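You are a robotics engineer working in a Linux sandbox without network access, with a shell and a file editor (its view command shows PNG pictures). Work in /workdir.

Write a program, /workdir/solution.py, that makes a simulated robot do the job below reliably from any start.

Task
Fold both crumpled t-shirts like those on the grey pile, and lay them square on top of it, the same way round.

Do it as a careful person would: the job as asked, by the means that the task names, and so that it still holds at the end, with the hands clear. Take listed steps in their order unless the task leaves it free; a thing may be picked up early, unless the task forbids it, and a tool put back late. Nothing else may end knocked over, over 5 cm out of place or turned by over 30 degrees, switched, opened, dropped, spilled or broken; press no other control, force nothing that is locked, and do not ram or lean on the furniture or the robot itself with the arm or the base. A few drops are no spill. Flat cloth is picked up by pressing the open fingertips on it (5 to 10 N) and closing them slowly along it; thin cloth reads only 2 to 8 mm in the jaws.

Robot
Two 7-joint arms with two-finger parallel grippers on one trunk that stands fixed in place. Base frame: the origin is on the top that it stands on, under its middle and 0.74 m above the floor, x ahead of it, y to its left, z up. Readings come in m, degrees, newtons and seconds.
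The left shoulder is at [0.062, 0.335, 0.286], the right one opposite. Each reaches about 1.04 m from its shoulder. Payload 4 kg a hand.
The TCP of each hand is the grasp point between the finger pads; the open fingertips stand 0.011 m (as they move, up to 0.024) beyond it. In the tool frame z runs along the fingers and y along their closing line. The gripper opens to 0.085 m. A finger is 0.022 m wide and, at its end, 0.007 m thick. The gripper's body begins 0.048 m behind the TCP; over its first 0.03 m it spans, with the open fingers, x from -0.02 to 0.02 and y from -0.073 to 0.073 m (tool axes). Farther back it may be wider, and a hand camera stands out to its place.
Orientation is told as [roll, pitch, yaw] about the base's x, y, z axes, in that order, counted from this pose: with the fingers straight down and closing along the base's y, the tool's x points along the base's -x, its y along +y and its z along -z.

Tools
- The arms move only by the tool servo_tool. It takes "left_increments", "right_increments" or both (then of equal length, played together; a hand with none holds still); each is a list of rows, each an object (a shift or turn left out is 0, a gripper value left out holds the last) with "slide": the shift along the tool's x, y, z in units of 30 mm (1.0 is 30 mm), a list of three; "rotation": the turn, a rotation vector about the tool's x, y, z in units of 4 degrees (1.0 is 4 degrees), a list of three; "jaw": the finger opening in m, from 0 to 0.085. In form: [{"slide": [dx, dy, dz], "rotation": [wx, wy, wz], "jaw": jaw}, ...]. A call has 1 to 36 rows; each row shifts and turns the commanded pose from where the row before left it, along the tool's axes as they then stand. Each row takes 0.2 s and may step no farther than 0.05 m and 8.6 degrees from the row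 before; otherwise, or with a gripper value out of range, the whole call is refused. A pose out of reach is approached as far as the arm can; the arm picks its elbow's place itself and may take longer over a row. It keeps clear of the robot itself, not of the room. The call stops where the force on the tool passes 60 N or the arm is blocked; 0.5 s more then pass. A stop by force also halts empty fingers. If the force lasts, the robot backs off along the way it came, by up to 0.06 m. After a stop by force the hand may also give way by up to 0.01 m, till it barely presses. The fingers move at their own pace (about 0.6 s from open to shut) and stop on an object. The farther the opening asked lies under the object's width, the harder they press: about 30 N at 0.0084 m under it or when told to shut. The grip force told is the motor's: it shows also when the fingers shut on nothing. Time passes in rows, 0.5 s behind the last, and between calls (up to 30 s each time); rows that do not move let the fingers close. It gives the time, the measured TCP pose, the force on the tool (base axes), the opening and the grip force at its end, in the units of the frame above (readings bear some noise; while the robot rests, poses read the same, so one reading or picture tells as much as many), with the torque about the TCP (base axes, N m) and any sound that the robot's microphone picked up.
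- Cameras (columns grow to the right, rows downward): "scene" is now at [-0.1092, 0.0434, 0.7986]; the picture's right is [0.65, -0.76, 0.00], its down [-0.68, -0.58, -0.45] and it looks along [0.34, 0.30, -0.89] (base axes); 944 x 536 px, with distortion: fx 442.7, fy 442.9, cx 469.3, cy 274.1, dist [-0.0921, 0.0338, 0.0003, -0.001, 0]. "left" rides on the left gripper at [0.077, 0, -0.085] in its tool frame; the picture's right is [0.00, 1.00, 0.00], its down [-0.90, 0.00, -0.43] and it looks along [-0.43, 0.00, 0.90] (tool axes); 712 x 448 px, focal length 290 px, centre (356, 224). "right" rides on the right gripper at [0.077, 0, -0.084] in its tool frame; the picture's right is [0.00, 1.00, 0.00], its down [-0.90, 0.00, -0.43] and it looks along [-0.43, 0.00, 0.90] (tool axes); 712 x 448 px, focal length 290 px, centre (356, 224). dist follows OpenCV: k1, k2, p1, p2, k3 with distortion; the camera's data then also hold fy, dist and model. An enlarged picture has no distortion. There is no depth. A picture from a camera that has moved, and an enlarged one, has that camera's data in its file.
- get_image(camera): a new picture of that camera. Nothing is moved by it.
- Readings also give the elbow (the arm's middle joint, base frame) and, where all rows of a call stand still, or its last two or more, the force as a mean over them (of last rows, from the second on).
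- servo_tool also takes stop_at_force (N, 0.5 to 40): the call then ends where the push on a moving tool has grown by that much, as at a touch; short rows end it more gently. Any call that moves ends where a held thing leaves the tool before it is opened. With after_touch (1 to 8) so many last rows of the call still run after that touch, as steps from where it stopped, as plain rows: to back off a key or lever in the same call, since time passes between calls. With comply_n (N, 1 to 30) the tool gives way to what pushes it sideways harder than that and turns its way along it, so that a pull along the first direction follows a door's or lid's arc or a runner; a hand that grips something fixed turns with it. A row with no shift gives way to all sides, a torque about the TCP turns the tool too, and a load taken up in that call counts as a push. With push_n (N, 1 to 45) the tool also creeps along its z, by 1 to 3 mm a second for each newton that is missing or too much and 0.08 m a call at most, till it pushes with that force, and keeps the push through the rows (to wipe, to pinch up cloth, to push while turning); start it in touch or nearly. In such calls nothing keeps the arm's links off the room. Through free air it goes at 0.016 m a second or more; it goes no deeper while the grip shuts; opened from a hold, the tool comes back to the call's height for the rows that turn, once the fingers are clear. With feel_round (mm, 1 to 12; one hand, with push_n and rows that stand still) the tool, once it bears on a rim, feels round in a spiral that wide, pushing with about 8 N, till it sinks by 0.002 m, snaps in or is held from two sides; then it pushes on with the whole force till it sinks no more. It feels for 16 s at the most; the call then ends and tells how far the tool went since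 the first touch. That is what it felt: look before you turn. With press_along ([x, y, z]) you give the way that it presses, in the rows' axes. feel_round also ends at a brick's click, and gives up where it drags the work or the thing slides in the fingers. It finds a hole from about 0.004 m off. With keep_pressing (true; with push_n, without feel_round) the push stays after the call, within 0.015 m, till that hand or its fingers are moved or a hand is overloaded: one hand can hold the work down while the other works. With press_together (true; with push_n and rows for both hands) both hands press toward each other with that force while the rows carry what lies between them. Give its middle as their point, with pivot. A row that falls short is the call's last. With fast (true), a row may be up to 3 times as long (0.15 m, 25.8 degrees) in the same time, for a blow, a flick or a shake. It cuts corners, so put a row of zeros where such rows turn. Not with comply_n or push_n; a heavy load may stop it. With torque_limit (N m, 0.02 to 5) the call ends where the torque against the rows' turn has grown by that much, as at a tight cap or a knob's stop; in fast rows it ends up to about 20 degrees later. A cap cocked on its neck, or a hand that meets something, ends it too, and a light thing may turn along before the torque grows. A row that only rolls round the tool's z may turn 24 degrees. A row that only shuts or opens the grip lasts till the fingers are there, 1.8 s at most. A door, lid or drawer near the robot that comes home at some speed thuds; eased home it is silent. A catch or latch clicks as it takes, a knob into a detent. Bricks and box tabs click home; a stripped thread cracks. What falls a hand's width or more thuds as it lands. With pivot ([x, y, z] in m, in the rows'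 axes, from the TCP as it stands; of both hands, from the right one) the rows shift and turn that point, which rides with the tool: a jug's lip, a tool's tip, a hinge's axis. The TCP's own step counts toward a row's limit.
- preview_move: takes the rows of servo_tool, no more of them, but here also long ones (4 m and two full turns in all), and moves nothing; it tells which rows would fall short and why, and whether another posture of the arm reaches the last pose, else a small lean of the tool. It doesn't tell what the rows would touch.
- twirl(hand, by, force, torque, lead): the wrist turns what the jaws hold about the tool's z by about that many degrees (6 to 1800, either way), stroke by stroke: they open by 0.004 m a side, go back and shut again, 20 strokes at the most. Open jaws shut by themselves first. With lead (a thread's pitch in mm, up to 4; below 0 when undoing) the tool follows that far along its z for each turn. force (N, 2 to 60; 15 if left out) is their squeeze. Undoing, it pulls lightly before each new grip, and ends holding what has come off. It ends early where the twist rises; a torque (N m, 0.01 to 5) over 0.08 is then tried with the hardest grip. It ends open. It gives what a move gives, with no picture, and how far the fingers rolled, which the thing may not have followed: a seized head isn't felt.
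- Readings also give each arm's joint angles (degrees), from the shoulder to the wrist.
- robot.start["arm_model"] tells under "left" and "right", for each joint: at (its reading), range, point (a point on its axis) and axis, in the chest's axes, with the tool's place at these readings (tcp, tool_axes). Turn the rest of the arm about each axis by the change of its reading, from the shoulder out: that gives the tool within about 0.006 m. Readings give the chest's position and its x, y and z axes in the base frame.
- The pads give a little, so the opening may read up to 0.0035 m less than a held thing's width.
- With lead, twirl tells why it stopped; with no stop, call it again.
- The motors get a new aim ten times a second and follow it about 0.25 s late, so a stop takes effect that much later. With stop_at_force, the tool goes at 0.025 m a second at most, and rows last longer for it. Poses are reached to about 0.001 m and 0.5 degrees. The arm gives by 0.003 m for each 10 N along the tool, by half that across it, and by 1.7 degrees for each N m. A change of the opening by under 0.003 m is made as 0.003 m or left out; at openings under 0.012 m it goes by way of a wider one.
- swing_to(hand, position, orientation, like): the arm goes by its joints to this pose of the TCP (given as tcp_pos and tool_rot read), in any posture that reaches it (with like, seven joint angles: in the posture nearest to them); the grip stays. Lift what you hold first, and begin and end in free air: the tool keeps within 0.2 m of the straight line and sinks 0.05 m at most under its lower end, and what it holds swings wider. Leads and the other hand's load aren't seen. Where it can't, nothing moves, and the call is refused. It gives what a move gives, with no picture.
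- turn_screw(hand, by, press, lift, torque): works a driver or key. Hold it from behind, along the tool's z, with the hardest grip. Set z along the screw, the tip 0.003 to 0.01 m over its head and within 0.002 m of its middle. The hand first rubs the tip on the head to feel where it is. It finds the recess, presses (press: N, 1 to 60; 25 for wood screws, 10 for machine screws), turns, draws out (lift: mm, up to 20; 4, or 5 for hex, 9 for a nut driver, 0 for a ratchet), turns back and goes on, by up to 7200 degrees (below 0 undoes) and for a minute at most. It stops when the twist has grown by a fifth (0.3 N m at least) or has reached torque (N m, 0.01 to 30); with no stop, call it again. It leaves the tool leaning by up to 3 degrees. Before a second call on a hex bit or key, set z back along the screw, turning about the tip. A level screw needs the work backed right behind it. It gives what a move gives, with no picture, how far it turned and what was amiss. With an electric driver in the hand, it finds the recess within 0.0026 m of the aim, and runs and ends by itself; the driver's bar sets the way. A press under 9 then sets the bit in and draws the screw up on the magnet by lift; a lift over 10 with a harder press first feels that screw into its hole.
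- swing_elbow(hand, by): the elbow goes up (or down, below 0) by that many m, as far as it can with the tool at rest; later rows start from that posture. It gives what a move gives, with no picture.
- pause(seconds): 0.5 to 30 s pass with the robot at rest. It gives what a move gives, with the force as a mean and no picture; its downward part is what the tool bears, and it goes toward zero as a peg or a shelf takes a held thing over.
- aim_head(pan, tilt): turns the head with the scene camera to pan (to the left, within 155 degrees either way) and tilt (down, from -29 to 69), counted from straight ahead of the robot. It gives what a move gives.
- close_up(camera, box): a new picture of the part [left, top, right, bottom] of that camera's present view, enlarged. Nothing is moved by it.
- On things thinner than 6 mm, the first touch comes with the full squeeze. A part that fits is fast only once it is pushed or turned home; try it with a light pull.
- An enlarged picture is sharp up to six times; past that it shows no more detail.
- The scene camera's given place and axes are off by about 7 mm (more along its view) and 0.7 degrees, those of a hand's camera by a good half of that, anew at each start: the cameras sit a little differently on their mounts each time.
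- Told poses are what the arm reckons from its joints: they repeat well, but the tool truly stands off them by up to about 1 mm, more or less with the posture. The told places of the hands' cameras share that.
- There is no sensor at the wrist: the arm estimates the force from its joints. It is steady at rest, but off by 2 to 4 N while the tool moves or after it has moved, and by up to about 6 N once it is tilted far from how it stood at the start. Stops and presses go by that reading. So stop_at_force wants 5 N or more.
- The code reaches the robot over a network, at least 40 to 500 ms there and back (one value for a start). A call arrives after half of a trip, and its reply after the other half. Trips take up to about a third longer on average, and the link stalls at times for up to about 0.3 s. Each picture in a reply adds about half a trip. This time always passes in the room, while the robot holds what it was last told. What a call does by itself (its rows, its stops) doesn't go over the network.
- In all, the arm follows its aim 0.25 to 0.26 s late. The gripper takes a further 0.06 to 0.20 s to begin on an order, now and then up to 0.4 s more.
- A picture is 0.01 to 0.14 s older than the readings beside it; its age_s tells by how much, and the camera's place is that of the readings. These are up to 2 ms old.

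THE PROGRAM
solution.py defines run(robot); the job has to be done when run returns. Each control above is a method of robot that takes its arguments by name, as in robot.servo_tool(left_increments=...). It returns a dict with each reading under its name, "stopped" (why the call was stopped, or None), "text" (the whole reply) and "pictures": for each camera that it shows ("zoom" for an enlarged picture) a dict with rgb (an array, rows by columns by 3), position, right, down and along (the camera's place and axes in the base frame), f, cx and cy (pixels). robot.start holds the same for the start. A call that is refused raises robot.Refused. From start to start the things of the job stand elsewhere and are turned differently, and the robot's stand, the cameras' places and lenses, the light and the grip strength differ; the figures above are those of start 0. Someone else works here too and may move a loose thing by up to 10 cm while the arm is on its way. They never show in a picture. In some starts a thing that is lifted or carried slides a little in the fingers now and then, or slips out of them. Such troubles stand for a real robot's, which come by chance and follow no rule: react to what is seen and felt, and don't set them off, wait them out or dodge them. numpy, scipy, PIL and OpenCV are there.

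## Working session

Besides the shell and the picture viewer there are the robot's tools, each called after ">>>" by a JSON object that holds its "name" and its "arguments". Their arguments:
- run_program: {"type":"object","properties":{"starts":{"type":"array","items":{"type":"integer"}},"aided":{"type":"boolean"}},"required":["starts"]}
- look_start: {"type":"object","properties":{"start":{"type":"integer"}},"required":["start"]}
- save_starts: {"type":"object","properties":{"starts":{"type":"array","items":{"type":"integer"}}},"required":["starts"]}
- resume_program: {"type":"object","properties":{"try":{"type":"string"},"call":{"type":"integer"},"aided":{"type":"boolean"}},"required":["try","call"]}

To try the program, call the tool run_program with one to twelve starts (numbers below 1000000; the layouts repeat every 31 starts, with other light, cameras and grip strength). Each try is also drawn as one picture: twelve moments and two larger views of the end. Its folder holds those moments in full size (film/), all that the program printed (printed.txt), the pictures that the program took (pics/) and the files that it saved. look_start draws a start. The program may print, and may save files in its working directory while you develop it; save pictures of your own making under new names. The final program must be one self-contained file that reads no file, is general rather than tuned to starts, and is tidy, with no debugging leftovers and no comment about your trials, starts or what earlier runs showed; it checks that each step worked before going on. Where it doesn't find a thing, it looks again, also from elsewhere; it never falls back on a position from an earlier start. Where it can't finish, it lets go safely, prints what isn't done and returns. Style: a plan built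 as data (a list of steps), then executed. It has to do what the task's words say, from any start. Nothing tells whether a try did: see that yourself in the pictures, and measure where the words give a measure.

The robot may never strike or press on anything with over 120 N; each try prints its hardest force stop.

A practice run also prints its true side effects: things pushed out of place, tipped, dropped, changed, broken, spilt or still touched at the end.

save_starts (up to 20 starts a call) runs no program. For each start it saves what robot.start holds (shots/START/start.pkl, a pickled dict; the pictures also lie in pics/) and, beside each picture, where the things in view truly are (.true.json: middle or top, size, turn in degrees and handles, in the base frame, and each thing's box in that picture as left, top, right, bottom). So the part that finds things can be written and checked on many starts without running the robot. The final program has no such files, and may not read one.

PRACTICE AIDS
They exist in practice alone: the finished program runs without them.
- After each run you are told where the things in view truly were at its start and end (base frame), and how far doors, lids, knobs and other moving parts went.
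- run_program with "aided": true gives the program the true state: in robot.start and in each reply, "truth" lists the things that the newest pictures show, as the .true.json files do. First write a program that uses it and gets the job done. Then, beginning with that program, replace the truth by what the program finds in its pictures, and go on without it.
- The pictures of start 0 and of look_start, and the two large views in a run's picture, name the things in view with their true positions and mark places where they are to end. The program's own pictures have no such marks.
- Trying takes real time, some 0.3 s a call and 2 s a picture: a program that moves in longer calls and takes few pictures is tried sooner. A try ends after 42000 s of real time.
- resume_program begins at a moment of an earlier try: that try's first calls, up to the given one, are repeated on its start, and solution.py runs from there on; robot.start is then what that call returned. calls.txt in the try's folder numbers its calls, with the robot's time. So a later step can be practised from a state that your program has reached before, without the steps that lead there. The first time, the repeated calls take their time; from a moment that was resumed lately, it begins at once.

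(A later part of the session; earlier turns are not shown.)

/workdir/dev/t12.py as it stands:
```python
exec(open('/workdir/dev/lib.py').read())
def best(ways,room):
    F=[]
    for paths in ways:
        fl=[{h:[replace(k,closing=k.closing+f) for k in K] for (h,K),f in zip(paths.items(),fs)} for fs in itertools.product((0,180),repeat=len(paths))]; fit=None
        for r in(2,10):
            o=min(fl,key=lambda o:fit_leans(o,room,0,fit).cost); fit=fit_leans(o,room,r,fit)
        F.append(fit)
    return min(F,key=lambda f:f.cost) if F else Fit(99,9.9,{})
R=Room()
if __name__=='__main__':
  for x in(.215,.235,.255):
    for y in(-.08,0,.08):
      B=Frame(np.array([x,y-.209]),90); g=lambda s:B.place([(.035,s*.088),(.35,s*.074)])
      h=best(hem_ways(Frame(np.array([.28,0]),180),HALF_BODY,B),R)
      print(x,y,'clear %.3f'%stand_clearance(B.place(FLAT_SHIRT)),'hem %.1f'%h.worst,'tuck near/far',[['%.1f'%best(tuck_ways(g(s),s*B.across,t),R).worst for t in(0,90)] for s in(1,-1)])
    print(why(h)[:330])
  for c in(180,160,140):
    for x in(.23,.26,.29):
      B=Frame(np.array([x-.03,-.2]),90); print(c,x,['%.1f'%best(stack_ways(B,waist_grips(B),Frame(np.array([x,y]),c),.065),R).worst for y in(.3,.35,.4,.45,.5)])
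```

```bash
cd /workdir && grep -n -A14 " stack \[" runs/041_start123/log.txt | grep -v "get_ima\|close_u\|aim_hea" | cut -c1-260 | head -70; cat dev/t41.py; cat dev/mock.py
```

```text
164:# 143 r1753 stack [('lr', 29.6, 0.5)]
165-[144] swing_t r3/1756 t468.0  r0: [ 0.5   -0.331  0.3  ] F[ 2  1 -2] w0.0853 q[ 1 18  1 82 -1 80  1]
166-[145] servo_t r1/1757 t469.6  l1: [0.501 0.33  0.3  ] F[-1  2  1] w0.0548 q[ 0 18  1 82  0 80  1] r1: [ 0.5  -0.33  0.3 ] F[ 2  1 -2] w0.0552 q[ 1 18  1 82  0 80  0]
167-[146] swing_t r4/1761 t474.8  l0: [ 0.28  -0.129  0.159] F[-2 -1  1] w0.0548 q[ 76  27  -1 100  28  46 -82]
168-[147] swing_t r2/1762 t477.5  r0: [ 0.361 -0.148  0.159] F[-2 -1  0] w0.0552 q[ 19  28  -1  99 -12  72 -28]
169-[148] preview r0/1763 tNone 
172-[151] servo_t r3/1768 t481.3  l4: [ 0.28  -0.129  0.028] F[ 0 -1  2] w0.0548 q[ 82  41   7 107  35  26 -94] r4: [ 0.361 -0.149  0.028] F[-2 -1 -1] w0.0552 q[ 18  41  -2 106 -13  52 -24]
173-[152] servo_t r176/1944 t491.2  l14: [ 0.28  -0.129  0.027] F[-1 -1 -1] w0.0076 q[ 82  41   7 108  35  26 -94] r14: [ 0.361 -0.149  0.027] F[ 0  1 -3] w0.0071 q[ 19  41  -2 106 -13  52 -24]
174-[153] servo_t r149/2092 t499.5  l36: [0.169 0.269 0.25 ] F[ 0  2 -1] w0.0076 q[ 72 -16  70 127  -6  82  84] r36: [0.172 0.174 0.251] F[1 1 0] w0.0067 q[  58   15  -13  103  -17   40 -146]
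175-[154] servo_t r88/2181 t503.9  l16: [0.376 0.276 0.06 ] F[-1  0  0] w0.0076 q[135 -37 132 126  19  34  74] r16: [0.38  0.181 0.061] F[ 0  1 -2] w0.0067 q[  37   44  -17   96  -22   23 -116]
176-[155] servo_t r49/2230 t506.8  l7: [0.388 0.277 0.11 ] F[0 0 0] w0.0256 q[131 -32 125 121  13  44  76] r7: [0.392 0.181 0.111] F[ 2  0 -1] w0.026 q[  37   40  -14   93  -21   32 -118]
177-[156] servo_t r1/2231 t508.4  l3: [0.376 0.276 0.221] F[-1  1 -2] w0.0256 q[110 -17 108 115  -2  60  87] r3: [0.38  0.181 0.221] F[ 0  0 -3] w0.026 q[  40   30  -11   86  -19   46 -126]
178-[157] swing_t r4/2235 t514.5  l0: [0.5  0.33 0.3 ] F[-1  1 -1] w0.0256 q[ 0 18  0 82  0 80  0]
--
345:# 302 r5196 stack [('lr', 18.4, 0.6)]
346-[303] swing_t r3/5199 t981.3  r0: [ 0.5   -0.331  0.3  ] F[2 0 0] w0.0848 q[ 0 18  1 82  0 80  0]
347-[304] servo_t r1/5200 t982.9  l1: [0.5  0.33 0.3 ] F[-2  0  0] w0.0552 q[ 1 18  1 82  0 80  1] r1: [ 0.5  -0.33  0.3 ] F[1 0 0] w0.0548 q[ 0 18  1 82  0 80  0]
348-[305] swing_t r4/5204 t988.2  l0: [ 0.261 -0.123  0.158] F[-2  0  0] w0.0552 q[ 77  26  -2 103  28  45 -82]
349-[306] swing_t r2/5205 t990.9  r0: [ 0.341 -0.146  0.158] F[ 1  1 -1] w0.0548 q[ 20  26  -1 103 -13  69 -30]
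350-[307] preview r0/5206 tNone 
353-[310] servo_t r1/5209 t994.6  l4: [ 0.261 -0.122  0.028] F[-1 -1  0] w0.0552 q[ 84  40   7 111  38  24 -96] r4: [ 0.342 -0.146  0.028] F[ 1  0 -2] w0.0548 q[ 19  40  -2 110 -15  49 -25]
354-[311] servo_t r211/5420 t1004.1  l14: [ 0.262 -0.122  0.028] F[0 0 0] w0.008 q[ 84  40   8 110  37  24 -96] r14: [ 0.341 -0.146  0.028] F[-1  2 -2] w0.0063 q[ 19  40  -2 110 -16  48 -25]
355-[312] servo_t r146/5566 t1010.0 stopped in row 24 (left hand): the arm was blocked (upper arm on something outside); the commanded pose is now the measured one l36: [0.166 0.18  0.33 ] F[-1  0 -3] w0.0076 q[ 81 -24  61 120 -18  84  50] r36: [0.195 0.095 0.
356-# 312 Setback in 'lay the second shirt on the pile': stopped in row 24 (left hand): the arm was blocked (upper arm on something outside); the commanded pose is now the measured one
357-[313] servo_t r27/5593 t1011.4  r1: [0.196 0.094 0.334] F[ 0 -2 -2] w0.026 q[  42    6  -14   98  -24   63 -119]
358-[314] servo_t r20/5613 t1012.6  l1: [0.167 0.181 0.33 ] F[-1  1 -2] w0.008 q[ 81 -24  61 120 -18  84  50] r1: [0.196 0.094 0.334] F[-1 -2 -2] w0.026 q[  42    6  -14   98  -24   63 -119]
359-[315] swing_t r98/5711 t1019.7  r0: [ 0.5  -0.33  0.3 ] F[ 0  2 -2] w0.026 q[-1 18 -1 82  0 80  0]
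--
632:# 557 r9185 stack [('lr', 18.8, 0.6)]
633-[558] swing_t r3/9188 t1745.1  r0: [ 0.5  -0.33  0.3 ] F[ 1  0 -2] w0.0853 q[ 1 18  2 82  0 80  0]
634-[559] servo_t r1/9189 t1746.6  l1: [0.5  0.33 0.3 ] F[0 0 1] w0.0552 q[ 0 18  1 82  0 80  1] r1: [ 0.5  -0.33  0.3 ] F[ 1  0 -2] w0.0552 q[ 1 18  2 82  0 80  0]
635-[560] swing_t r4/9193 t1751.9  l0: [ 0.27  -0.12   0.158] F[-1  0  1] w0.0552 q[ 78  26  -1 102  28  46 -84]
636-[561] swing_t r2/9195 t1754.6  r0: [ 0.351 -0.138  0.158] F[ 2  0 -1] w0.0552 q[ 21  27  -1 100 -12  71 -29]
637-[562] preview r0/9195 tNone 
640-[565] servo_t r3/9200 t1758.2  l4: [ 0.269 -0.12   0.028] F[-3  1  2] w0.0552 q[ 83  40   7 109  36  26 -97] r4: [ 0.351 -0.138  0.028] F[1 0 0] w0.0552 q[ 21  41  -2 107 -14  51 -24]
641-[566] servo_t r125/9324 t1768.6  l14: [ 0.269 -0.119  0.027] F[-2  0  1] w0.0067 q[ 83  40   8 109  36  26 -97] r14: [ 0.351 -0.137  0.028] F[ 1 -1 -2] w0.0071 q[ 20  41  -2 107 -14  51 -24]
642-[567] servo_t r75/9400 t1775.5 stopped in row 26 (left hand): the arm was blocked (upper arm on something outside); the commanded pose is now the measured one l36: [0.158 0.223 0.331] F[ 1  1 -2] w0.0063 q[ 74 -22  60 118 -14  92  60] r36: [0.174 0.131 0.3
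643-# 567 Setback in 'lay the second shirt on the pile': stopped in row 26 (left hand): the arm was blocked (upper arm on something outside); the commanded pose is now the measured one
644-[568] servo_t r16/9416 t1776.8  r1: [0.174 0.131 0.334] F[ 1  0 -1] w0.026 q[  50    8  -14   96  -21   59 -134]
645-[569] servo_t r18/9434 t1778.0  l1: [0.158 0.223 0.331] F[ 1  1 -3] w0.0067 q[ 74 -22  60 118 -14  92  60] r1: [0.174 0.131 0.334] F[ 1  0 -1] w0.026 q[  50    8  -14   96  -21   59 -134]
646-[570] swing_t r71/9505 t1786.0  r0: [ 0.5   -0.33   0.299] F[0 0 1] w0.026 q[-1 18 -1 82  0 80  0]
--
854:# 753 r11566 stack [('lr', 18.3, 0.6)]
855-[754] swing_t r3/11569 t2305.4  r0: [ 0.5  -0.33  0.3 ] F[1 1 0] w0.0853 q[ 1 18  2 82 -1 80  1]
856-[755] servo_t r1/11570 t2306.9  l1: [0.5  0.33 0.3 ] F[-2  2  2] w0.0552 q[ 1 18  1 82  0 80  0] r1: [ 0.5  -0.33  0.3 ] F[ 1  1 -1] w0.0552 q[ 1 18  2 82 -1 80  1]
857-[756] swing_t r3/11573 t2312.3  l0: [ 0.27  -0.13   0.158] F[0 1 1] w0.0552 q[ 77  27  -1 100  28  46 -83]
858-[757] swing_t r1/11574 t2314.8  r0: [ 0.352 -0.148  0.158] F[ 0 -1 -2] w0.0552 q[ 20  27   0 101 -12  70 -28]
859-[758] preview r0/11575 tNone 
862-[761] servo_t r1/11577 t2318.3  l4: [ 0.27  -0.13   0.029] F[-1 -1  0] w0.0552 q[ 83  41   7 108  36  27 -96] r4: [ 0.352 -0.149  0.029] F[ 0 -1 -2] w0.0552 q[ 19  41  -1 108 -14  51 -23]
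863-[762] servo_t r124/11702 t2328.0  l14: [ 0.27  -0.13   0.028] F[-2  0  0] w0.0076 q[ 83  41   8 108  36  26 -96] r14: [ 0.352 -0.149  0.028] F[ 0  0 -3] w0.008 q[ 19  41  -2 108 -14  51 -23]
864-[763] servo_t r113/11815 t2334.2 stopped in row 26 (left hand): the arm was blocked (upper arm on something outside); the commanded pose is now the measured one l36: [0.164 0.198 0.331] F[-1  0 -3] w0.0071 q[ 80 -24  61 119 -16  87  53] r36: [0.187 0.109 0
865-# 763 Setback in 'lay the second shirt on the pile': stopped in row 26 (left hand): the arm was blocked (upper arm on something outside); the commanded pose is now the measured one
866-[764] servo_t r21/11836 t2335.5  r1: [0.188 0.108 0.334] F[ 3  0 -3] w0.0256 q[  46    7  -13   97  -23   62 -124]
867-[765] servo_t r15/11850 t2336.7  l1: [0.164 0.198 0.331] F[-1  0 -4] w0.0071 q[ 80 -24  61 119 -16  87  53] r1: [0.188 0.108 0.334] F[ 3  0 -3] w0.0256 q[  46    7  -13   97  -23   62 -124]
868-[766] swing_t r88/11938 t2344.1  r0: [ 0.5  -0.33  0.3 ] F[ 3  0 -2] w0.0256 q[ 0 18  0 82  0 80  0]
__name__='x'
exec(open('/workdir/dev/t40.py').read())
for d in [f for g in sys.argv[1:] for f in sorted(glob.glob('/workdir/runs/'+g))]:
    fs=sorted(glob.glob(d+'/s*.pkl'))
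    if not fs: continue
    N,O=pickle.load(open(fs[-1],'rb'))['table']; best={}; mv=''
    for l in open(d+'/log.txt'):
        if m:=re.match(r'# \d+ r\d+ (\w+) \[',l): mv=m[1]
        for h,q in re.findall(r'([lr])\d+: \[[^\]]*\] F\[[^\]]*\] w\S+ q\[([^\]]*)\]',l):
            e=elbow({'l':'left','r':'right'}[h],np.array(q.split(),float))
            for k in(1,2,3): best[k]=max(best.get(k,(-9,)),(round(float(e[:2]@N[k]-O[k]),3),h,mv[:4]+l[:11]))
    o=[(k,*b) for k,b in best.items() if b[0]>-.05]
    if o: print(d[-12:],O.round(2),o)
exec(open('/workdir/dev/lib.py').read())
import traceback
YAW=(1,3,4,5,9,11,12,16,26,29)
FRONT={**{n:.51 for n in(2,17,18,19,20,23,27,28)},**{n:.46 for n in(0,8,14,15,21,24,25,30)},13:.41,6:.36,10:.36,22:.36,7:.31,**{n:.36 for n in YAW}}
def truth(n):
    T={}
    for f in glob.glob(f'/workdir/shots/{n}/pics/*.true.json'):
        for t in json.load(open(f))['things']: T[t['name'][:3]]=t
    return T
class World:
    def __init__(s,n):
        T=truth(n); s.rng=np.random.default_rng(n+int(sys.argv[2]) if len(sys.argv)>2 else n)
        if n not in PILES or n==2:
            a=45 if n in YAW else 90; PILES[n]=(*(heading(a-90)*(FRONT[n]-.181)+heading(a)*(heading(a)@T['tea']['centre'][:2]+.3)),a)
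        s.table=table_of(n); s.pile=Frame(np.array(PILES[n][:2]),PILES[n][2]+91); s.home=s.pile.origin.copy(); s.S={}; s.top=None
        for k in('red','tea'):
            c=np.array(T[k]['centre'][:2]); F=Frame(c,bearing(T[k]['own_corners'][3][:2]-c))
            s.S[k]=dict(poly=F.place(np.vstack([[.135,0],.1*heading(np.arange(40,330,20))])),body=None,up=False)
COL=dict(red=(130,62,75),tea=(50,88,90),grey=(90,97,112))
class MView:
    axes=np.eye(3)
    def chart(s,centre,half,cell,z=0,covered=None):
        st=np.arange(-half,half,cell); P=np.stack(np.meshgrid(st,st),-1)+centre; on=W.table.margin(P)>0
        im=np.where(on[...,None],220,150).repeat(3,2).astype(np.uint8); fill=lambda p,c:cv2.fillPoly(im,[np.int32(np.round((p-P[0,0])/cell))],c)
        fill(W.pile.place(mirrored([(-.109,.089),(.109,.089)])),COL[W.top or 'grey']); fill(W.pile.place(mirrored([(-.059,.061),(-.045,.061)])),(215,170,85))
        for k,S in W.S.items():
            fill(S['poly'],COL[k])
            if S['up'] and not S.get('hid'): fill(S['body'].place(mirrored([(STRIPE-.007,.061),(STRIPE+.007,.061)])),(215,170,85))
        return Chart(P,im,on|True,on)
Eyes.view=lambda s,c:MView()
class MRobot:
    class Refused(Exception): pass
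    def __init__(s,n): s.start=pickle.load(open(f'/workdir/shots/{n}/start.pkl','rb')); s.r=dict(s.start); s.n=0
    def out(s,**k): s.n+=1; return {**s.r,'stopped':None,'text':'',**k}
    def aim_head(s,**k): return s.out()
    pause=preview_move=aim_head
    def swing_to(s,hand,position,orientation,like): s.r[hand+'_tcp_pos']=position; s.r[hand+'_tool_rot']=orientation; return s.out()
    def servo_tool(s,**k):
        for h in HANDS:
            p=np.array(s.r[h+'_tcp_pos']); R=Rotation.from_euler('xyz',s.r[h+'_tool_rot'],degrees=True).as_matrix()@FINGERS_DOWN
            for r in k.get(h+'_increments',[]):
                assert norm(np.array(r['slide']))*.03<=.05 and norm(np.array(r['rotation']))*4<=8.6,r
                p=p+R@r['slide']*.03; R=R@Rotation.from_rotvec(np.array(r['rotation'])*4,degrees=True).as_matrix()
                if 'jaw' in r: assert 0<=r['jaw']<=.085,r; s.r[h+'_width']=max(.003,r['jaw']+.0002)
            s.r[h+'_tcp_pos']=p.tolist(); s.r[h+'_tool_rot']=Rotation.from_matrix(R@FINGERS_DOWN).as_euler('xyz',degrees=True).tolist()
        return s.out(stopped='force' if 'stop_at_force' in k else None)
_carry=Job.carry
def carry(s,name,shirt,sighting,fits):
    fr=sys._getframe(1); k='red' if shirt.tint[0]>0 else 'tea'; S=W.S[k]
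    OUT.append(f"{name[:4]} "+(f"{fits[0].cost:.0f}/{fits[0].worst:.1f}" if fits else 'NONE'))
    assert len(shirt.moves)<12
    _carry(s,name,shirt,sighting,fits); P=list(fits[0].paths.values()); m=lambda i:np.mean([p[i].tip[:2] for p in P],0)
    if len(P)==1:
        S.update(poly=Frame(m(-2),bearing(m(-4)-m(-2))).place(mirrored([(-.015,.005),(.15,.09),(.3,.09),(.45,.005)])),up=False); OUT[-1]+=str(np.round(m(-4),2))+str(np.round(m(-2),2))
    elif name in('ends','hem','sleeves'):
        ln=lambda i:P[1][i].tip[:2]-P[0][i].tip[:2]
        d=left_of(unit(ln(-2))); sg=np.sign(d@(m(-5)-m(-2))); d*=sg
        if name!='hem': Lh=hanging_length([p[1].tip[:2] for p in P]); rn=max(r for r in np.arange(.05,Lh,.005) if W.table.margin(Frame(m(-2),bearing(d)).place(mirrored([(r,.157)]))).min()>.02); B=Frame(m(-2)+rn*d,bearing(-d)); up=(k=='red')^(len(sys.argv)>2) if name=='ends' else S['up']^(sg==np.sign(left_of(ln(1))@S['body'].along)); OUT[-1]+=f' g{bearing(d):.0f} r{rn:.2f}'; poly=np.minimum(PATTERN,[rn+.025,1])
        else: B=Frame(m(-2)-d*.01,bearing(d)); up=S['up']^(sg!=np.sign(left_of(ln(1))@S['body'].along)); poly=PATTERN; OUT[-1]+=f' c{B.collar%360:.0f}{np.round(B.place((.21,0)),2)}'
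        S.update(poly=B.place(poly),body=B,up=up,hid=name!='hem')
    elif name.startswith('tuck'):
        sd=fr.f_locals['side']; L=S['body'].local(resampled(S['poly'],.005)); L[:,1]=sd*np.minimum(sd*L[:,1],.09); fr_=lambda i:Frame(m(i),bearing(P[1][i].tip-P[0][i].tip)); S['body']=fr_(-2).carrying(Frame(fr_(1).local(S['body'].origin),S['body'].collar-fr_(1).collar)); S['poly']=S['body'].place(L)
    else: W.top=k; del W.S[k]; OUT[-1]+=str(np.round(W.pile.origin,2))
Job.carry=carry
_go=Arms.go_to_start
def go(s,fits,*a):
    name=sys._getframe(1).f_code.co_name
    if 'pile' in name:
        OUT.append(name[:3]+(f" {list(fits[0].paths)[0][0]}{fits[0].cost:.0f}/{fits[0].worst:.1f}" if fits else ' NONE'))
        if fits: k=list(fits[0].paths.values())[0]; OUT[-1]+=' tilt%.0f'%max(57*abs(x.axes[2,1]) for x in k[1:-1]); W.pile.origin=W.pile.origin+(k[-1].tip-k[0].tip)[:2]
    return _go(s,fits,*a)
Arms.go_to_start=go
_hf=Job.hem_fits
def hf(s,hem,site):
    f=_hf(s,hem,site)
    if not f:
        __name__='x'; G=dict(__name__='x'); exec(open('/workdir/dev/t12.py').read(),G)
        OUT.append(f'NOHEM{hem[0].origin.round(2)}c{hem[0].collar:.0f} '+__import__('re').sub(r' roll.*?\] lean.*?\]','',why(G['best'](hem_ways(*hem,s.work_poses[0][1]),site.room),site.room)))
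    return f
Job.hem_fits=hf
_rf=Job.ready_to_fold
def rf(s,S,site):
    r=_rf(s,S,site); B=S.body()
    if B and not r: OUT.append(f"NR open{[int(S.is_open(B,d)) for d in(-1,1)]} tuck{[len(tuck_fits(B,d,S.fold_grips(B,d),site)) for d in(-1,1)]} w{[S.half_widths(B,d,(.06,.13,.2)) for d in(-1,1)]} st{len(stack_fits(B,s.stacking_pose,s.top,site.table,.012))} c{B.collar:.0f}")
    return r
Job.ready_to_fold=rf
for n in eval(sys.argv[1]):
    W=World(n); OUT=[]; t=time.time(); _p=print; print=lambda x:OUT.append('!'+x.split(':')[-1][:25]) if 'Setback' in x or not OUT[-1].startswith('!') else None
    R=MRobot(n)
    try: run(R)
    except Exception: OUT.append("LOOP" if "len(shirt.moves)" in traceback.format_exc() else traceback.format_exc()[-500:])
    print=_p; print(n,'%.0fs'%(time.time()-t),R.n,' | '.join(dict.fromkeys(OUT)),'END' if not W.S and norm(W.pile.origin-W.home)<.03 else 'FAIL',flush=True)
```

```bash
cd /workdir && cat src/25_shirt.py src/35_eyes.py; sed -n 1,190p src/20_sight.py | grep -n -A75 "^class Table"
```

```text
# ------------------------------------------------------------------ the shirt's pattern

@dataclass
class Frame:
    """Axes on a garment: 'along' runs toward its collar and 'across' to the left of that."""
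    origin: np.ndarray
    collar: float

    @property
    def along(self):
        return heading(self.collar)

    @property
    def across(self):
        return left_of(self.along)

    def place(self, local):
        return self.origin + np.asarray(local) @ [self.along, self.across]

    def local(self, points):
        return (points - self.origin) @ np.transpose([self.along, self.across])

    def carrying(self, local):
        return Frame(self.place(local.origin), self.collar + local.collar)


def mirrored(half):
    half = np.array(half, float)
    return np.vstack([half * [1, -1], half[::-1]])


def filled(polygon, step=0.03):
    """Points on and within a polygon."""
    points = grid(polygon.min(0), polygon.max(0), step)
    inside = [cv2.pointPolygonTest(np.float32(polygon), point.tolist(), False) > 0 for point in points]
    return np.vstack([resampled(polygon, step), points[inside]])


def peaks(ring, window):
    return ring == ndimage.maximum_filter1d(ring, window, mode="wrap")


# A flat t-shirt, counted from the middle of its hem.
HALF_BODY, ARMPIT, STRIPE, LENGTH = 0.157, 0.25, 0.262, 0.418
PATTERN = mirrored([(0, HALF_BODY), (ARMPIT, HALF_BODY), (0.255, 0.19), (0.32, 0.215), (0.4, 0.065), (LENGTH, 0.05)])
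# Where the sides are folded under: narrower than the result, since the folds ease while it hangs.
FOLD_AT_HEM, FOLD_AT_SHOULDER = 0.083, 0.081
FOLD_LINE = np.array([(0.035, FOLD_AT_HEM), (0.35, FOLD_AT_SHOULDER)])
TUCKED_LEVELS = np.arange(0.05, 0.34, 0.02)
# Where the tucked shirt is taken to be doubled, and how far behind the pile's middle the fingers then end.
WAIST, WAIST_SPREAD, FOLD_BEHIND_MIDDLE = 0.189, 0.042, 0.09
TOLERANCE, STICKING_OUT = 0.025, 0.015  # what is allowed in a folded shirt


class Sighting:
    """A garment as it lies in a chart."""

    def __init__(self, chart, patch, table):
        self.chart, self.patch, self.table = chart, patch, table
        self.outline = chart.outline(patch)
        self.middle = chart.places[patch].mean(0)
        self.hidden = chart.sample(ndimage.binary_dilation(~chart.seen, iterations=3), self.outline) > 0.5

    def covers(self, points):
        return self.chart.sample(self.patch, points) > 0.5

    def extent(self, start, direction):
        """How far the cloth reaches from a point on it."""
        steps = np.arange(0, 0.5, 0.001)
        return steps[np.argmin(self.covers(start + steps[:, None] * direction))]

    def on_print(self, points):
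        return self.chart.sample(self.patch & (self.chart.stripe | (self.chart.light > -0.38)), points) > 0.5

    def shows_print(self):
        return (self.chart.stripe & self.patch).sum() * self.chart.cell ** 2 > 0.0001

    def stripe(self):
        """A frame on the print's yellow stripe, if all of it shows; the collar may lie either way."""
        for patch in self.chart.patches(self.chart.stripe & self.patch, 0.001)[:1]:
            points = self.chart.places[patch]
            variances, axes = np.linalg.eigh(np.cov(points.T))
            if np.sqrt(12 * variances[1]) > 0.088:
                return Frame(points.mean(0), bearing(axes[:, 0]))
        return None

    def body(self):
        """The frame of a shirt that lies face up at its full length, else None."""
        frame = self.stripe()
        if frame is None:
            return None
        above, below = (self.extent(frame.origin, side * frame.along) for side in (1, -1))
        if above > below:
            frame, above, below = Frame(frame.origin, frame.collar + 180), below, above
        if not (0.115 < above < 0.17 and STRIPE - 0.04 < below < STRIPE + 0.03):
            return None
        body, offsets = Frame(frame.place((-STRIPE, 0)), frame.collar), []
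        for side in (-1, 1):
            half = np.median(self.half_widths(body, side, (0.06, 0.08, 0.1)))
            if half > 0.04 and not self.overhangs(body, side, [0.08]).all():
                offsets.append(side * (half - (HALF_BODY if half > 0.122 else FOLD_AT_HEM)))
        frame.collar -= np.degrees(np.mean(offsets or 0) / (STRIPE - 0.08))
        return Frame(frame.place((-STRIPE, 0)), frame.collar)

    def half_widths(self, body, side, levels):
        return np.array([self.extent(body.place((level, 0)), side * body.across) for level in levels])

    def overhangs(self, body, side, levels):
        """At which of those levels that side of the body reaches the table's edge."""
        return self.table.margin(body.place(np.c_[levels, side * self.half_widths(body, side, levels)])) < 0.003

    def is_open(self, body, side):
        """Whether that side of the body lies spread out, up to its shoulder."""
        levels = (0.06, 0.13, 0.2)
        lacking = HALF_BODY - self.half_widths(body, side, levels)
        shoulder = body.place((0.387, side * FOLD_AT_SHOULDER))
        return (((np.abs(lacking) < 0.025) | self.overhangs(body, side, levels) & (lacking > 0)).all()
                and (self.covers([shoulder])[0] or self.table.margin(shoulder) < 0.01))

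    def is_tucked(self, body, side):
        """Whether that side of the body is folded under, with nothing sticking out."""
        widths = self.half_widths(body, side, TUCKED_LEVELS)
        return 0.055 < widths.min() and widths.max() < 0.11

    def strip(self, body):
        """The frame along the middle between the two tucked sides."""
        left, right = (self.half_widths(body, side, TUCKED_LEVELS) for side in (1, -1))
        slope, offset = np.polyfit(TUCKED_LEVELS, (left - right) / 2, 1)
        return body.carrying(Frame((0, offset), np.degrees(slope)))

    def fills(self, body):
        """Whether the cloth covers the body of a shirt in that frame, as far as it lies on the table."""
        points = body.place(filled(mirrored([(0, 0.14), (0.33, 0.14)]), 0.01))
        return self.covers(points[self.table.margin(points) > 0]).mean() > 0.88

    def fold_grips(self, body, side):
        """Where to take a flat shirt to tuck a side under: near the hem and near the shoulder."""
        hem = STRIPE - self.extent(body.place((STRIPE, side * 0.05)), -body.along)
        return body.place(FOLD_LINE * (1, side) + [(hem, 0), (0, 0)])

    def packet(self):
        """The frame on the stripe of a folded shirt, with the corners of its outline in that frame."""
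        frame = self.stripe()
        if frame is None:
            raise Setback("the print of the folded shirt does not show")
        if frame.local(self.middle)[0] < 0:
            frame.collar += 180
        local = frame.local(self.outline)
        return frame, local.min(0), local.max(0)

    def flaw_on(self, pile, shape, tints_below):
        """What is amiss with a folded shirt on a pile of that shape and those tints, if anything."""
        stripe, local, half = self.stripe(), pile.local(self.outline), shape.max(0)
        low, high = local.min(0), local.max(0)
        if stripe is None or pile.local(stripe.origin)[0] > 0 or abs(pile.local(stripe.origin)[1]) > TOLERANCE:
            return "does not show its front in the middle"
        below = ndimage.binary_opening(np.any([self.chart.cloth(tint) for tint in tints_below], 0), iterations=3)
        below = pile.local(self.chart.places[below & (self.table.margin(self.chart.places) > 0)])
        beyond = np.maximum(below - high, low - below).max(1)
        if (np.abs([high - half, low + half, high - low - 2 * half]).max() > TOLERANCE
                or ((TOLERANCE < beyond) & (beyond < TOLERANCE + 0.01)).sum() * self.chart.cell ** 2 > 0.0003):
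            return "does not match the pile's edges"
        sides = np.array([self.half_widths(pile, side, np.arange(-0.09, 0.075, 0.01)) for side in (-1, 1)])
        if (sides.max(1) - np.median(sides, 1)).max() > STICKING_OUT:
            return "sticks out at a side"
        filling = cv2.contourArea(np.float32(local)) / np.prod(high - low)
        if filling < 0.77 or abs(wrap(stripe.collar - pile.collar, 180)) > 10:
            return "does not lie square"
        return None

    def hem(self, held):
        """The frame on the edge across from the two points held, with its half width, if it is as wide as a hem."""
        frame = self.frame_from(held)
        for turn in (0, -7, 7, -14, 14):
            along, across = Frame(frame.origin, frame.collar + turn).local(self.outline).T
            widths = [np.ptp(across[along > along.max() - depth]) for depth in (0.035, 0.055, 0.075)]
            if 0.28 < widths[0] and widths[-1] < min(0.335, widths[0] + 0.025):
                along[along < along.max() - 0.07] = -np.inf
                corners = self.outline[[np.argmax(along + side * across) for side in (-1, 1)]]
                return self.frame_from(corners), norm(corners[1] - corners[0]) / 2
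        return None

    def just_within(self, corner):
        cloth = self.chart.places[self.patch]
        return cloth[norm(cloth - corner) < 0.028].mean(0)

    def tips(self, held=None):
        """Points just within the outline's tips, the farthest first: from the middle, or from where it was held."""
        distance = norm(self.outline - self.middle)
        farthest = sorted(np.flatnonzero(peaks(distance, 25)), key=distance.item, reverse=True)
        tips = [self.just_within(corner) for corner in self.outline[farthest]]
        if held is not None and len(held) == 1:
            tips.sort(key=lambda tip: -norm(tip - held[0]))
        elif held is not None:
            tips.sort(key=lambda tip: -abs((tip - held[0]) @ left_of(held[1] - held[0])))
        return [tip for tip in tips if self.table.margin(tip) > 0.015] or [self.middle]

    def tips_near(self, points):
        tips = np.array(self.tips())
        return tips[norm(tips[:, None] - points).argmin(0)]

    def loose_sleeve(self, held):
        """The tip of a sleeve that sticks out away from the two points held: a corner near an armpit's notch."""
        ring, aside = self.outline, self.frame_from(held).local(self.outline)[:, 0]
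        bend = wrap(bearing(np.roll(ring, -6, 0) - ring) - bearing(ring - np.roll(ring, 6, 0)))
        notches = ring[peaks(-bend, 15) & (bend < -45) & (aside > 0.04) & ~self.hidden]
        by_notch = (np.abs(norm(ring[:, None] - notches) - 0.08) < 0.045).any(1)
        aside *= peaks(bend, 15) & (bend > 35) & by_notch & (self.table.margin(ring) > 0)
        return self.just_within(ring[aside.argmax()]) if aside.max() > 0.1 else None

    def end_pairs(self, held=None):
        """The two tips farthest apart or, after two were held, the tip farthest aside with each of those."""
        tips = self.tips(held)
        if held is None or len(held) == 1:
            pairs = [max(itertools.product(tips, repeat=2), key=lambda pair: norm(pair[1] - pair[0]))]
        elif abs(self.frame_from(held).local(tips[0])[0]) > 0.1:
            pairs = [(tips[0], end) for end in self.tips_near(held)]
        else:
            return []
        pairs.sort(key=lambda pair: -norm(pair[1] - pair[0]))
        return [np.array(pair) for pair in pairs if norm(pair[1] - pair[0]) > 0.34]

    def frame_from(self, ends):
        """The frame on the line between two points, looking toward the cloth."""
        frame = Frame(ends.mean(0), bearing(ends[1] - ends[0]) - 90)
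        return Frame(frame.origin, frame.collar + 180 * (frame.local(self.middle)[0] < 0))

    def inner_cloth(self):
        """Points well within the cloth and the table."""
        cloth = self.chart.places[ndimage.distance_transform_edt(self.patch) * self.chart.cell > 0.016]
        return np.vstack([cloth[self.table.margin(cloth) > 0.018], self.middle])

    def sleeves(self, body, half_span):
        """Where to take a flat shirt by its sleeves."""
        cloth = self.inner_cloth()
        return cloth[norm(cloth[:, None] - body.place(mirrored([(0.315, half_span)]))).argmin(0)]


# ------------------------------------------------------------------ looking

CAMERA_ON_HAND = np.array([0.077, 0, -0.108])
# Turns the hand so that what it pointed at lies in the middle of what the fingers leave free of the picture.
AIM_CAMERA = Rotation.from_euler("y", 10.4, degrees=True).as_matrix()
ROLLS = np.arange(0, 360, 20)


@dataclass(eq=False)
class Garment:
    """A shirt or the pile, as last seen and handled."""
    name: str
    tint: np.ndarray
    middle: np.ndarray
    height: float
    footprint: np.ndarray = None
    let_go_at: np.ndarray = None
    doubted_at: np.ndarray = None     # where it lay when it last seemed to have been moved
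    pile_under_print: Frame = None    # where the pile stands, counted from this garment's print on its top
    moves: list = field(default_factory=list)
    tucked: list = field(default_factory=list)
    misses: int = 0


class Eyes:
    """Finds the table and the garments with the head's and the hands' cameras."""

    def __init__(self, arms):
        self.arms, self.table = arms, None
        self.offsets = {camera: np.zeros(3) for camera in ("scene", *HANDS)}  # from their told places

    def view(self, camera):
        picture = self.arms.call("get_image", camera=camera)["pictures"][camera]
        return View(picture, camera, self.arms, self.table, self.offsets[camera])

    def sweep_head(self):
        for pan in (120, -120, -50, 50, 0):
            self.arms.call("aim_head", pan=pan, tilt=69 if abs(pan) > 90 else 62)
            yield self.view("scene").chart((0, 0), 1.5, 0.005)

    def sweep_hands(self, spots):
        for spot in spots:
            if self.table.margin(spot) > 0:
                yield self.look_down(at(spot, 0), 0.6).chart(spot, 0.7, 0.005)

    def look_round(self):
        """Looks with the head, then with the hands where the arms hide the table; gives what each look shows."""
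        for sweep in (self.sweep_head(), self.sweep_hands([(0.25, 0.62), (0.25, -0.62), (0.55, 0.35)]),
                      self.sweep_hands([(0.25, 0), (-0.15, 0.65), (-0.15, -0.65), (0.65, 0.65)]), self.sweep_head()):
            charts = list(sweep)
            self.table = self.table or find_table(charts)
            yield sorted((thing for chart in charts for thing in find_things(chart, self.table)),
                         key=lambda thing: -thing[2])

    def gazes(self, hand, target, distance):
        """A hand's poses with its camera aimed down at the target, by lean and roll: costs, fingertips, axes."""
        leans = np.vstack([np.zeros((1, 2))] + [tilt * heading(np.arange(0, 360, 30)) for tilt in (8, 16, 26, 38)])
        leans = np.repeat(leans[:, None], len(ROLLS), 1)
        gaze = tool_axes(ROLLS, leans)
        axes = gaze @ AIM_CAMERA
        tips = target - distance * gaze[..., 2] - axes @ CAMERA_ON_HAND
        near, joints, _ = strain(hand, tips, axes, Room(self.table.walls, parked_balls(other(hand))))
        return 3 * (near ** 2).sum(-1) + (norm(leans) / 12) ** 2 + (joints[..., 6] / 120) ** 4, tips, axes

    def view_from(self, hand, tip, axes):
        """The view from a hand's camera in that pose, if the arm gets there."""
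        self.arms.park(other(hand))
        self.arms.set_jaws([hand], WIDE_OPEN)
        if self.arms.swing(hand, tip, axes) or self.arms.park(hand) and self.arms.swing(hand, tip, axes):
            return self.view(hand)
        return None

    def look_down(self, target, distance):
        """A view from a hand's camera, as nearly from straight above the target as an arm can get."""
        options = []
        for hand in HANDS:
            costs, tips, axes = self.gazes(hand, target, distance)
            options += [(costs[i], hand, tips[i], axes[i]) for i in sorted(np.ndindex(costs.shape), key=costs.item)[:3]]
        views = (self.view_from(*pose) for _, *pose in sorted(options, key=first))
        return next(filter(None, views), None) or self.view("scene")

    def calibrate(self, hand, garment):
        """Finds how far a hand's camera sits off: rolled half round, it has to see a garment at the same place."""
        costs, tips, axes = self.gazes(hand, at(garment.middle, 0), 0.52)
        half = len(ROLLS) // 2
        lean, roll = np.unravel_index((costs + np.roll(costs, half, 1)).argmin(), costs.shape)
        middles = []
        for i in (roll, roll - half, roll):
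            view = self.view_from(hand, tips[lean, i], axes[lean, i])
            sighting = view and self.find_in(view.chart(garment.middle, 0.3, 0.002), garment)
            if sighting is None:
                return
            middles.append(sighting.middle)
        if norm(middles[2] - middles[0]) > 0.003:
            raise Setback(f"{garment.name} has been moved")
        self.offsets[hand] += view.axes @ at(middles[1] - middles[2], 0) / 2

    def find_in(self, chart, garment):
        cloth = np.uint8(chart.cloth(garment.tint) & (self.table.margin(chart.places) > -0.03))
        cloth = cv2.morphologyEx(cloth, cv2.MORPH_OPEN, np.ones((3, 3)))
        cloth = cv2.morphologyEx(cloth, cv2.MORPH_CLOSE, cv2.getStructuringElement(cv2.MORPH_ELLIPSE, (11, 11)))
        return next((Sighting(chart, patch, self.table) for patch in chart.patches(cloth)), None)

    def sight_from_above(self, garment, distance):
        """Looks down at a garment, and once more toward any part of it that is out of sight."""
        view = self.look_down(at(garment.middle, 0), distance)
        self.table.refine(view.chart(garment.middle, 0.5, 0.004))
        chart = view.chart(garment.middle, 0.5, 0.002, garment.height)
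        sighting = self.find_in(chart, garment)
        if sighting is not None and sighting.hidden.sum() > 3:
            toward = (sighting.middle + 2 * sighting.outline[sighting.hidden].mean(0)) / 3
            view = self.look_down(at(toward, 0), distance)
            chart.fill_from(view.chart(garment.middle, 0.5, 0.002, garment.height))
            sighting = self.find_in(chart, garment)
        return sighting

    def sight(self, garment, distance=0.6):
        """How a garment lies now; where it is no longer at its place, it is looked for all round."""
        sighting, rounds = self.sight_from_above(garment, distance), self.look_round()
        while sighting is None:
            things = next(rounds, None)
            if things is None:
                raise Setback(f"{garment.name} is nowhere to be seen")
            for _, garment.middle, _ in [thing for thing in things if same_colour(thing[0], garment.tint)][:2]:
                sighting = sighting or self.sight_from_above(garment, distance)
        garment.middle, garment.footprint = sighting.middle, filled(sighting.outline)
        return sighting

    def hangs_over_edge(self, garment, held):
        """Whether the head's camera sees a garment that trails from the line held reach the table's edge."""
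        chart = self.view("scene").chart(garment.middle, 0.5, 0.004)
        table = replace(self.table, offsets=self.table.offsets.copy())
        table.refine(chart)
        chart.seen[:] = True  # cloth that shows close beside the arms counts too
        cloth = chart.places[ndimage.binary_opening(chart.cloth(garment.tint))]
        return ((np.abs(table.margin(cloth)) < 0.014) & (held.local(cloth)[:, 0] > 0.15)).any()

    def still_there(self, hand, garment, sighting):
        """Whether the cloth under a hovering hand lies as it was sighted."""
        below = self.arms.tip(hand)[:2]
        chart = self.view(hand).chart(below, 0.45, 0.003, garment.height, sighting.covers)
        before, now = sighting.covers(chart.places), chart.cloth(garment.tint)
        gone = ndimage.binary_erosion(before & ~now & chart.seen, iterations=5) & ~sighting.on_print(chart.places)
        come = ndimage.binary_erosion(now & ~before, iterations=8)
        return not (gone | come)[(norm(chart.places - below) < 0.1) & (self.table.margin(chart.places) > 0)].any()


def same_colour(tint, other_tint):
    if tint is None or other_tint is None:
        return tint is other_tint
    return unit(tint) @ unit(other_tint) > 0.7
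117:class Table:
118-    """The top's four edges as outward normals and offsets, the one that the robot faces first."""
119-    normals: np.ndarray
120-    offsets: np.ndarray
121-
122-    def margin(self, points):
123-        """How far points lie within the edges."""
124-        return (self.offsets - np.asarray(points) @ self.normals.T).min(-1)
125-
126-    def run_from(self, points, direction, margin):
127-        """How far all the points can go in a direction and keep that margin."""
128-        gaps = self.offsets - margin - points @ self.normals.T
129-        return (gaps / np.maximum(self.normals @ direction, 1e-3)).min()
130-
131-    def refine(self, chart):
132-        """Corrects the front edge by a closer view of it."""
133-        near = [(np.array(middle) @ self.normals[0], length) for angle, length, *middle in straight_edges(chart)
134-                if abs(wrap(angle - bearing(self.normals[0]))) < 3]
135-        near = [(offset, length) for offset, length in near if abs(offset - self.offsets[0]) < 0.04]
136-        if near:
137-            self.offsets[0] = max(near, key=lambda edge: edge[1])[0]
138-
139-    @property
140-    def walls(self):
141-        """Planes that the arms stay behind: a wall may stand at any edge but the front one."""
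142-        return [(normal, max(offset + 0.03, (STAND_BALLS[:, :2] @ normal).max() + 0.14))
143-                for normal, offset in zip(self.normals[1:], self.offsets[1:])]
144-
145-
146-def straight_edges(chart):
147-    """Sharp straight edges where the bare top ends, as (outward bearing, length in sight, x, y)."""
148-    lines = cv2.createLineSegmentDetector().detect(np.uint8(np.clip(220 + 300 * chart.light, 0, 255)))[0]
149-    for ends in [] if lines is None else chart.corner + lines.reshape(-1, 2, 2) * chart.cell:
150-        if norm(ends[1] - ends[0]) > 0.1:
151-            outward = left_of(unit(ends[1] - ends[0]))
152-            outward *= np.sign(outward @ ends[0])
153-            inside, outside = (np.linspace(*ends, 40) + side * 0.008 * outward for side in (-1, 1))
154-            inner, outer = chart.sample(chart.light, [inside, outside])
155-            sharp = (inner > -0.42) & (inner - outer > 0.06) & (chart.sample(chart.seen, outside) > 0.5)
156-            if (length := norm(ends[1] - ends[0]) * sharp.mean()) > 0.1:
157-                yield bearing(outward), length, *ends.mean(0)
158-
159-
160-def find_table(charts):
161-    """Fits the top's rectangle round the robot to the straight edges in sight."""
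162-    segments = np.array([edge for chart in charts for edge in straight_edges(chart)]).reshape(-1, 4)
163-    if len(segments) < 3:
164-        raise Setback("the table's edges are not in sight")
165-    angles, lengths, middles = segments[:, 0], segments[:, 1], segments[:, 2:]
166-    apart = wrap(angles - angles[:, None], 90)
167-    votes = (np.abs(apart) < 2.5) * lengths ** 2
168-    best = votes.sum(1).argmax()
169-    square = angles[best] + np.average(apart[best], weights=votes[best])
170-    near = grid((0.1, 0.1), TABLE_SIZE - 0.1, 0.005)
171-    offsets, fits = np.c_[near, TABLE_SIZE - near], []
172-    for front in wrap(np.array([square, square + 90]), 180):
173-        normals = heading(front + np.arange(4) * 90)
174-        sides = (heading(angles) @ normals.T).argmax(1)
175-        support = np.zeros(offsets.shape)
176-        for side, length, reaches in zip(sides, lengths * (votes[best] > 0), middles @ normals.T):
177-            support[:, side] += (length * np.exp(-((reaches[side] - offsets[:, side]) / 0.025) ** 2)
178-                                 * (reaches < offsets + 0.04).all(1))
179-        scores = np.sqrt(support).sum(1)
180-        fits.append((scores.max(), Table(normals, offsets[scores.argmax()].copy())))
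181-    return max(fits, key=first)[1]
182-
183-
184-def find_things(chart, table):
185-    """The garments on the table: (tint, or None for the grey pile; middle; area in sight)."""
186-    on_table = table.margin(chart.places) > 0
187-    coloured = chart.seen & (chart.light < -0.5) & (norm(chart.tint) > 0.28) & (chart.tint[..., 1] > -0.2)
188-    things = [(np.median(chart.tint[patch], axis=0), patch) for patch in chart.patches(coloured & on_table, 0.004)]
189-    things += [(None, patch) for patch in chart.patches(chart.cloth(None) & on_table, 0.006)]
190-    return [(tint, chart.places[patch].mean(0), patch.sum() * chart.cell ** 2) for tint, patch in things]
```

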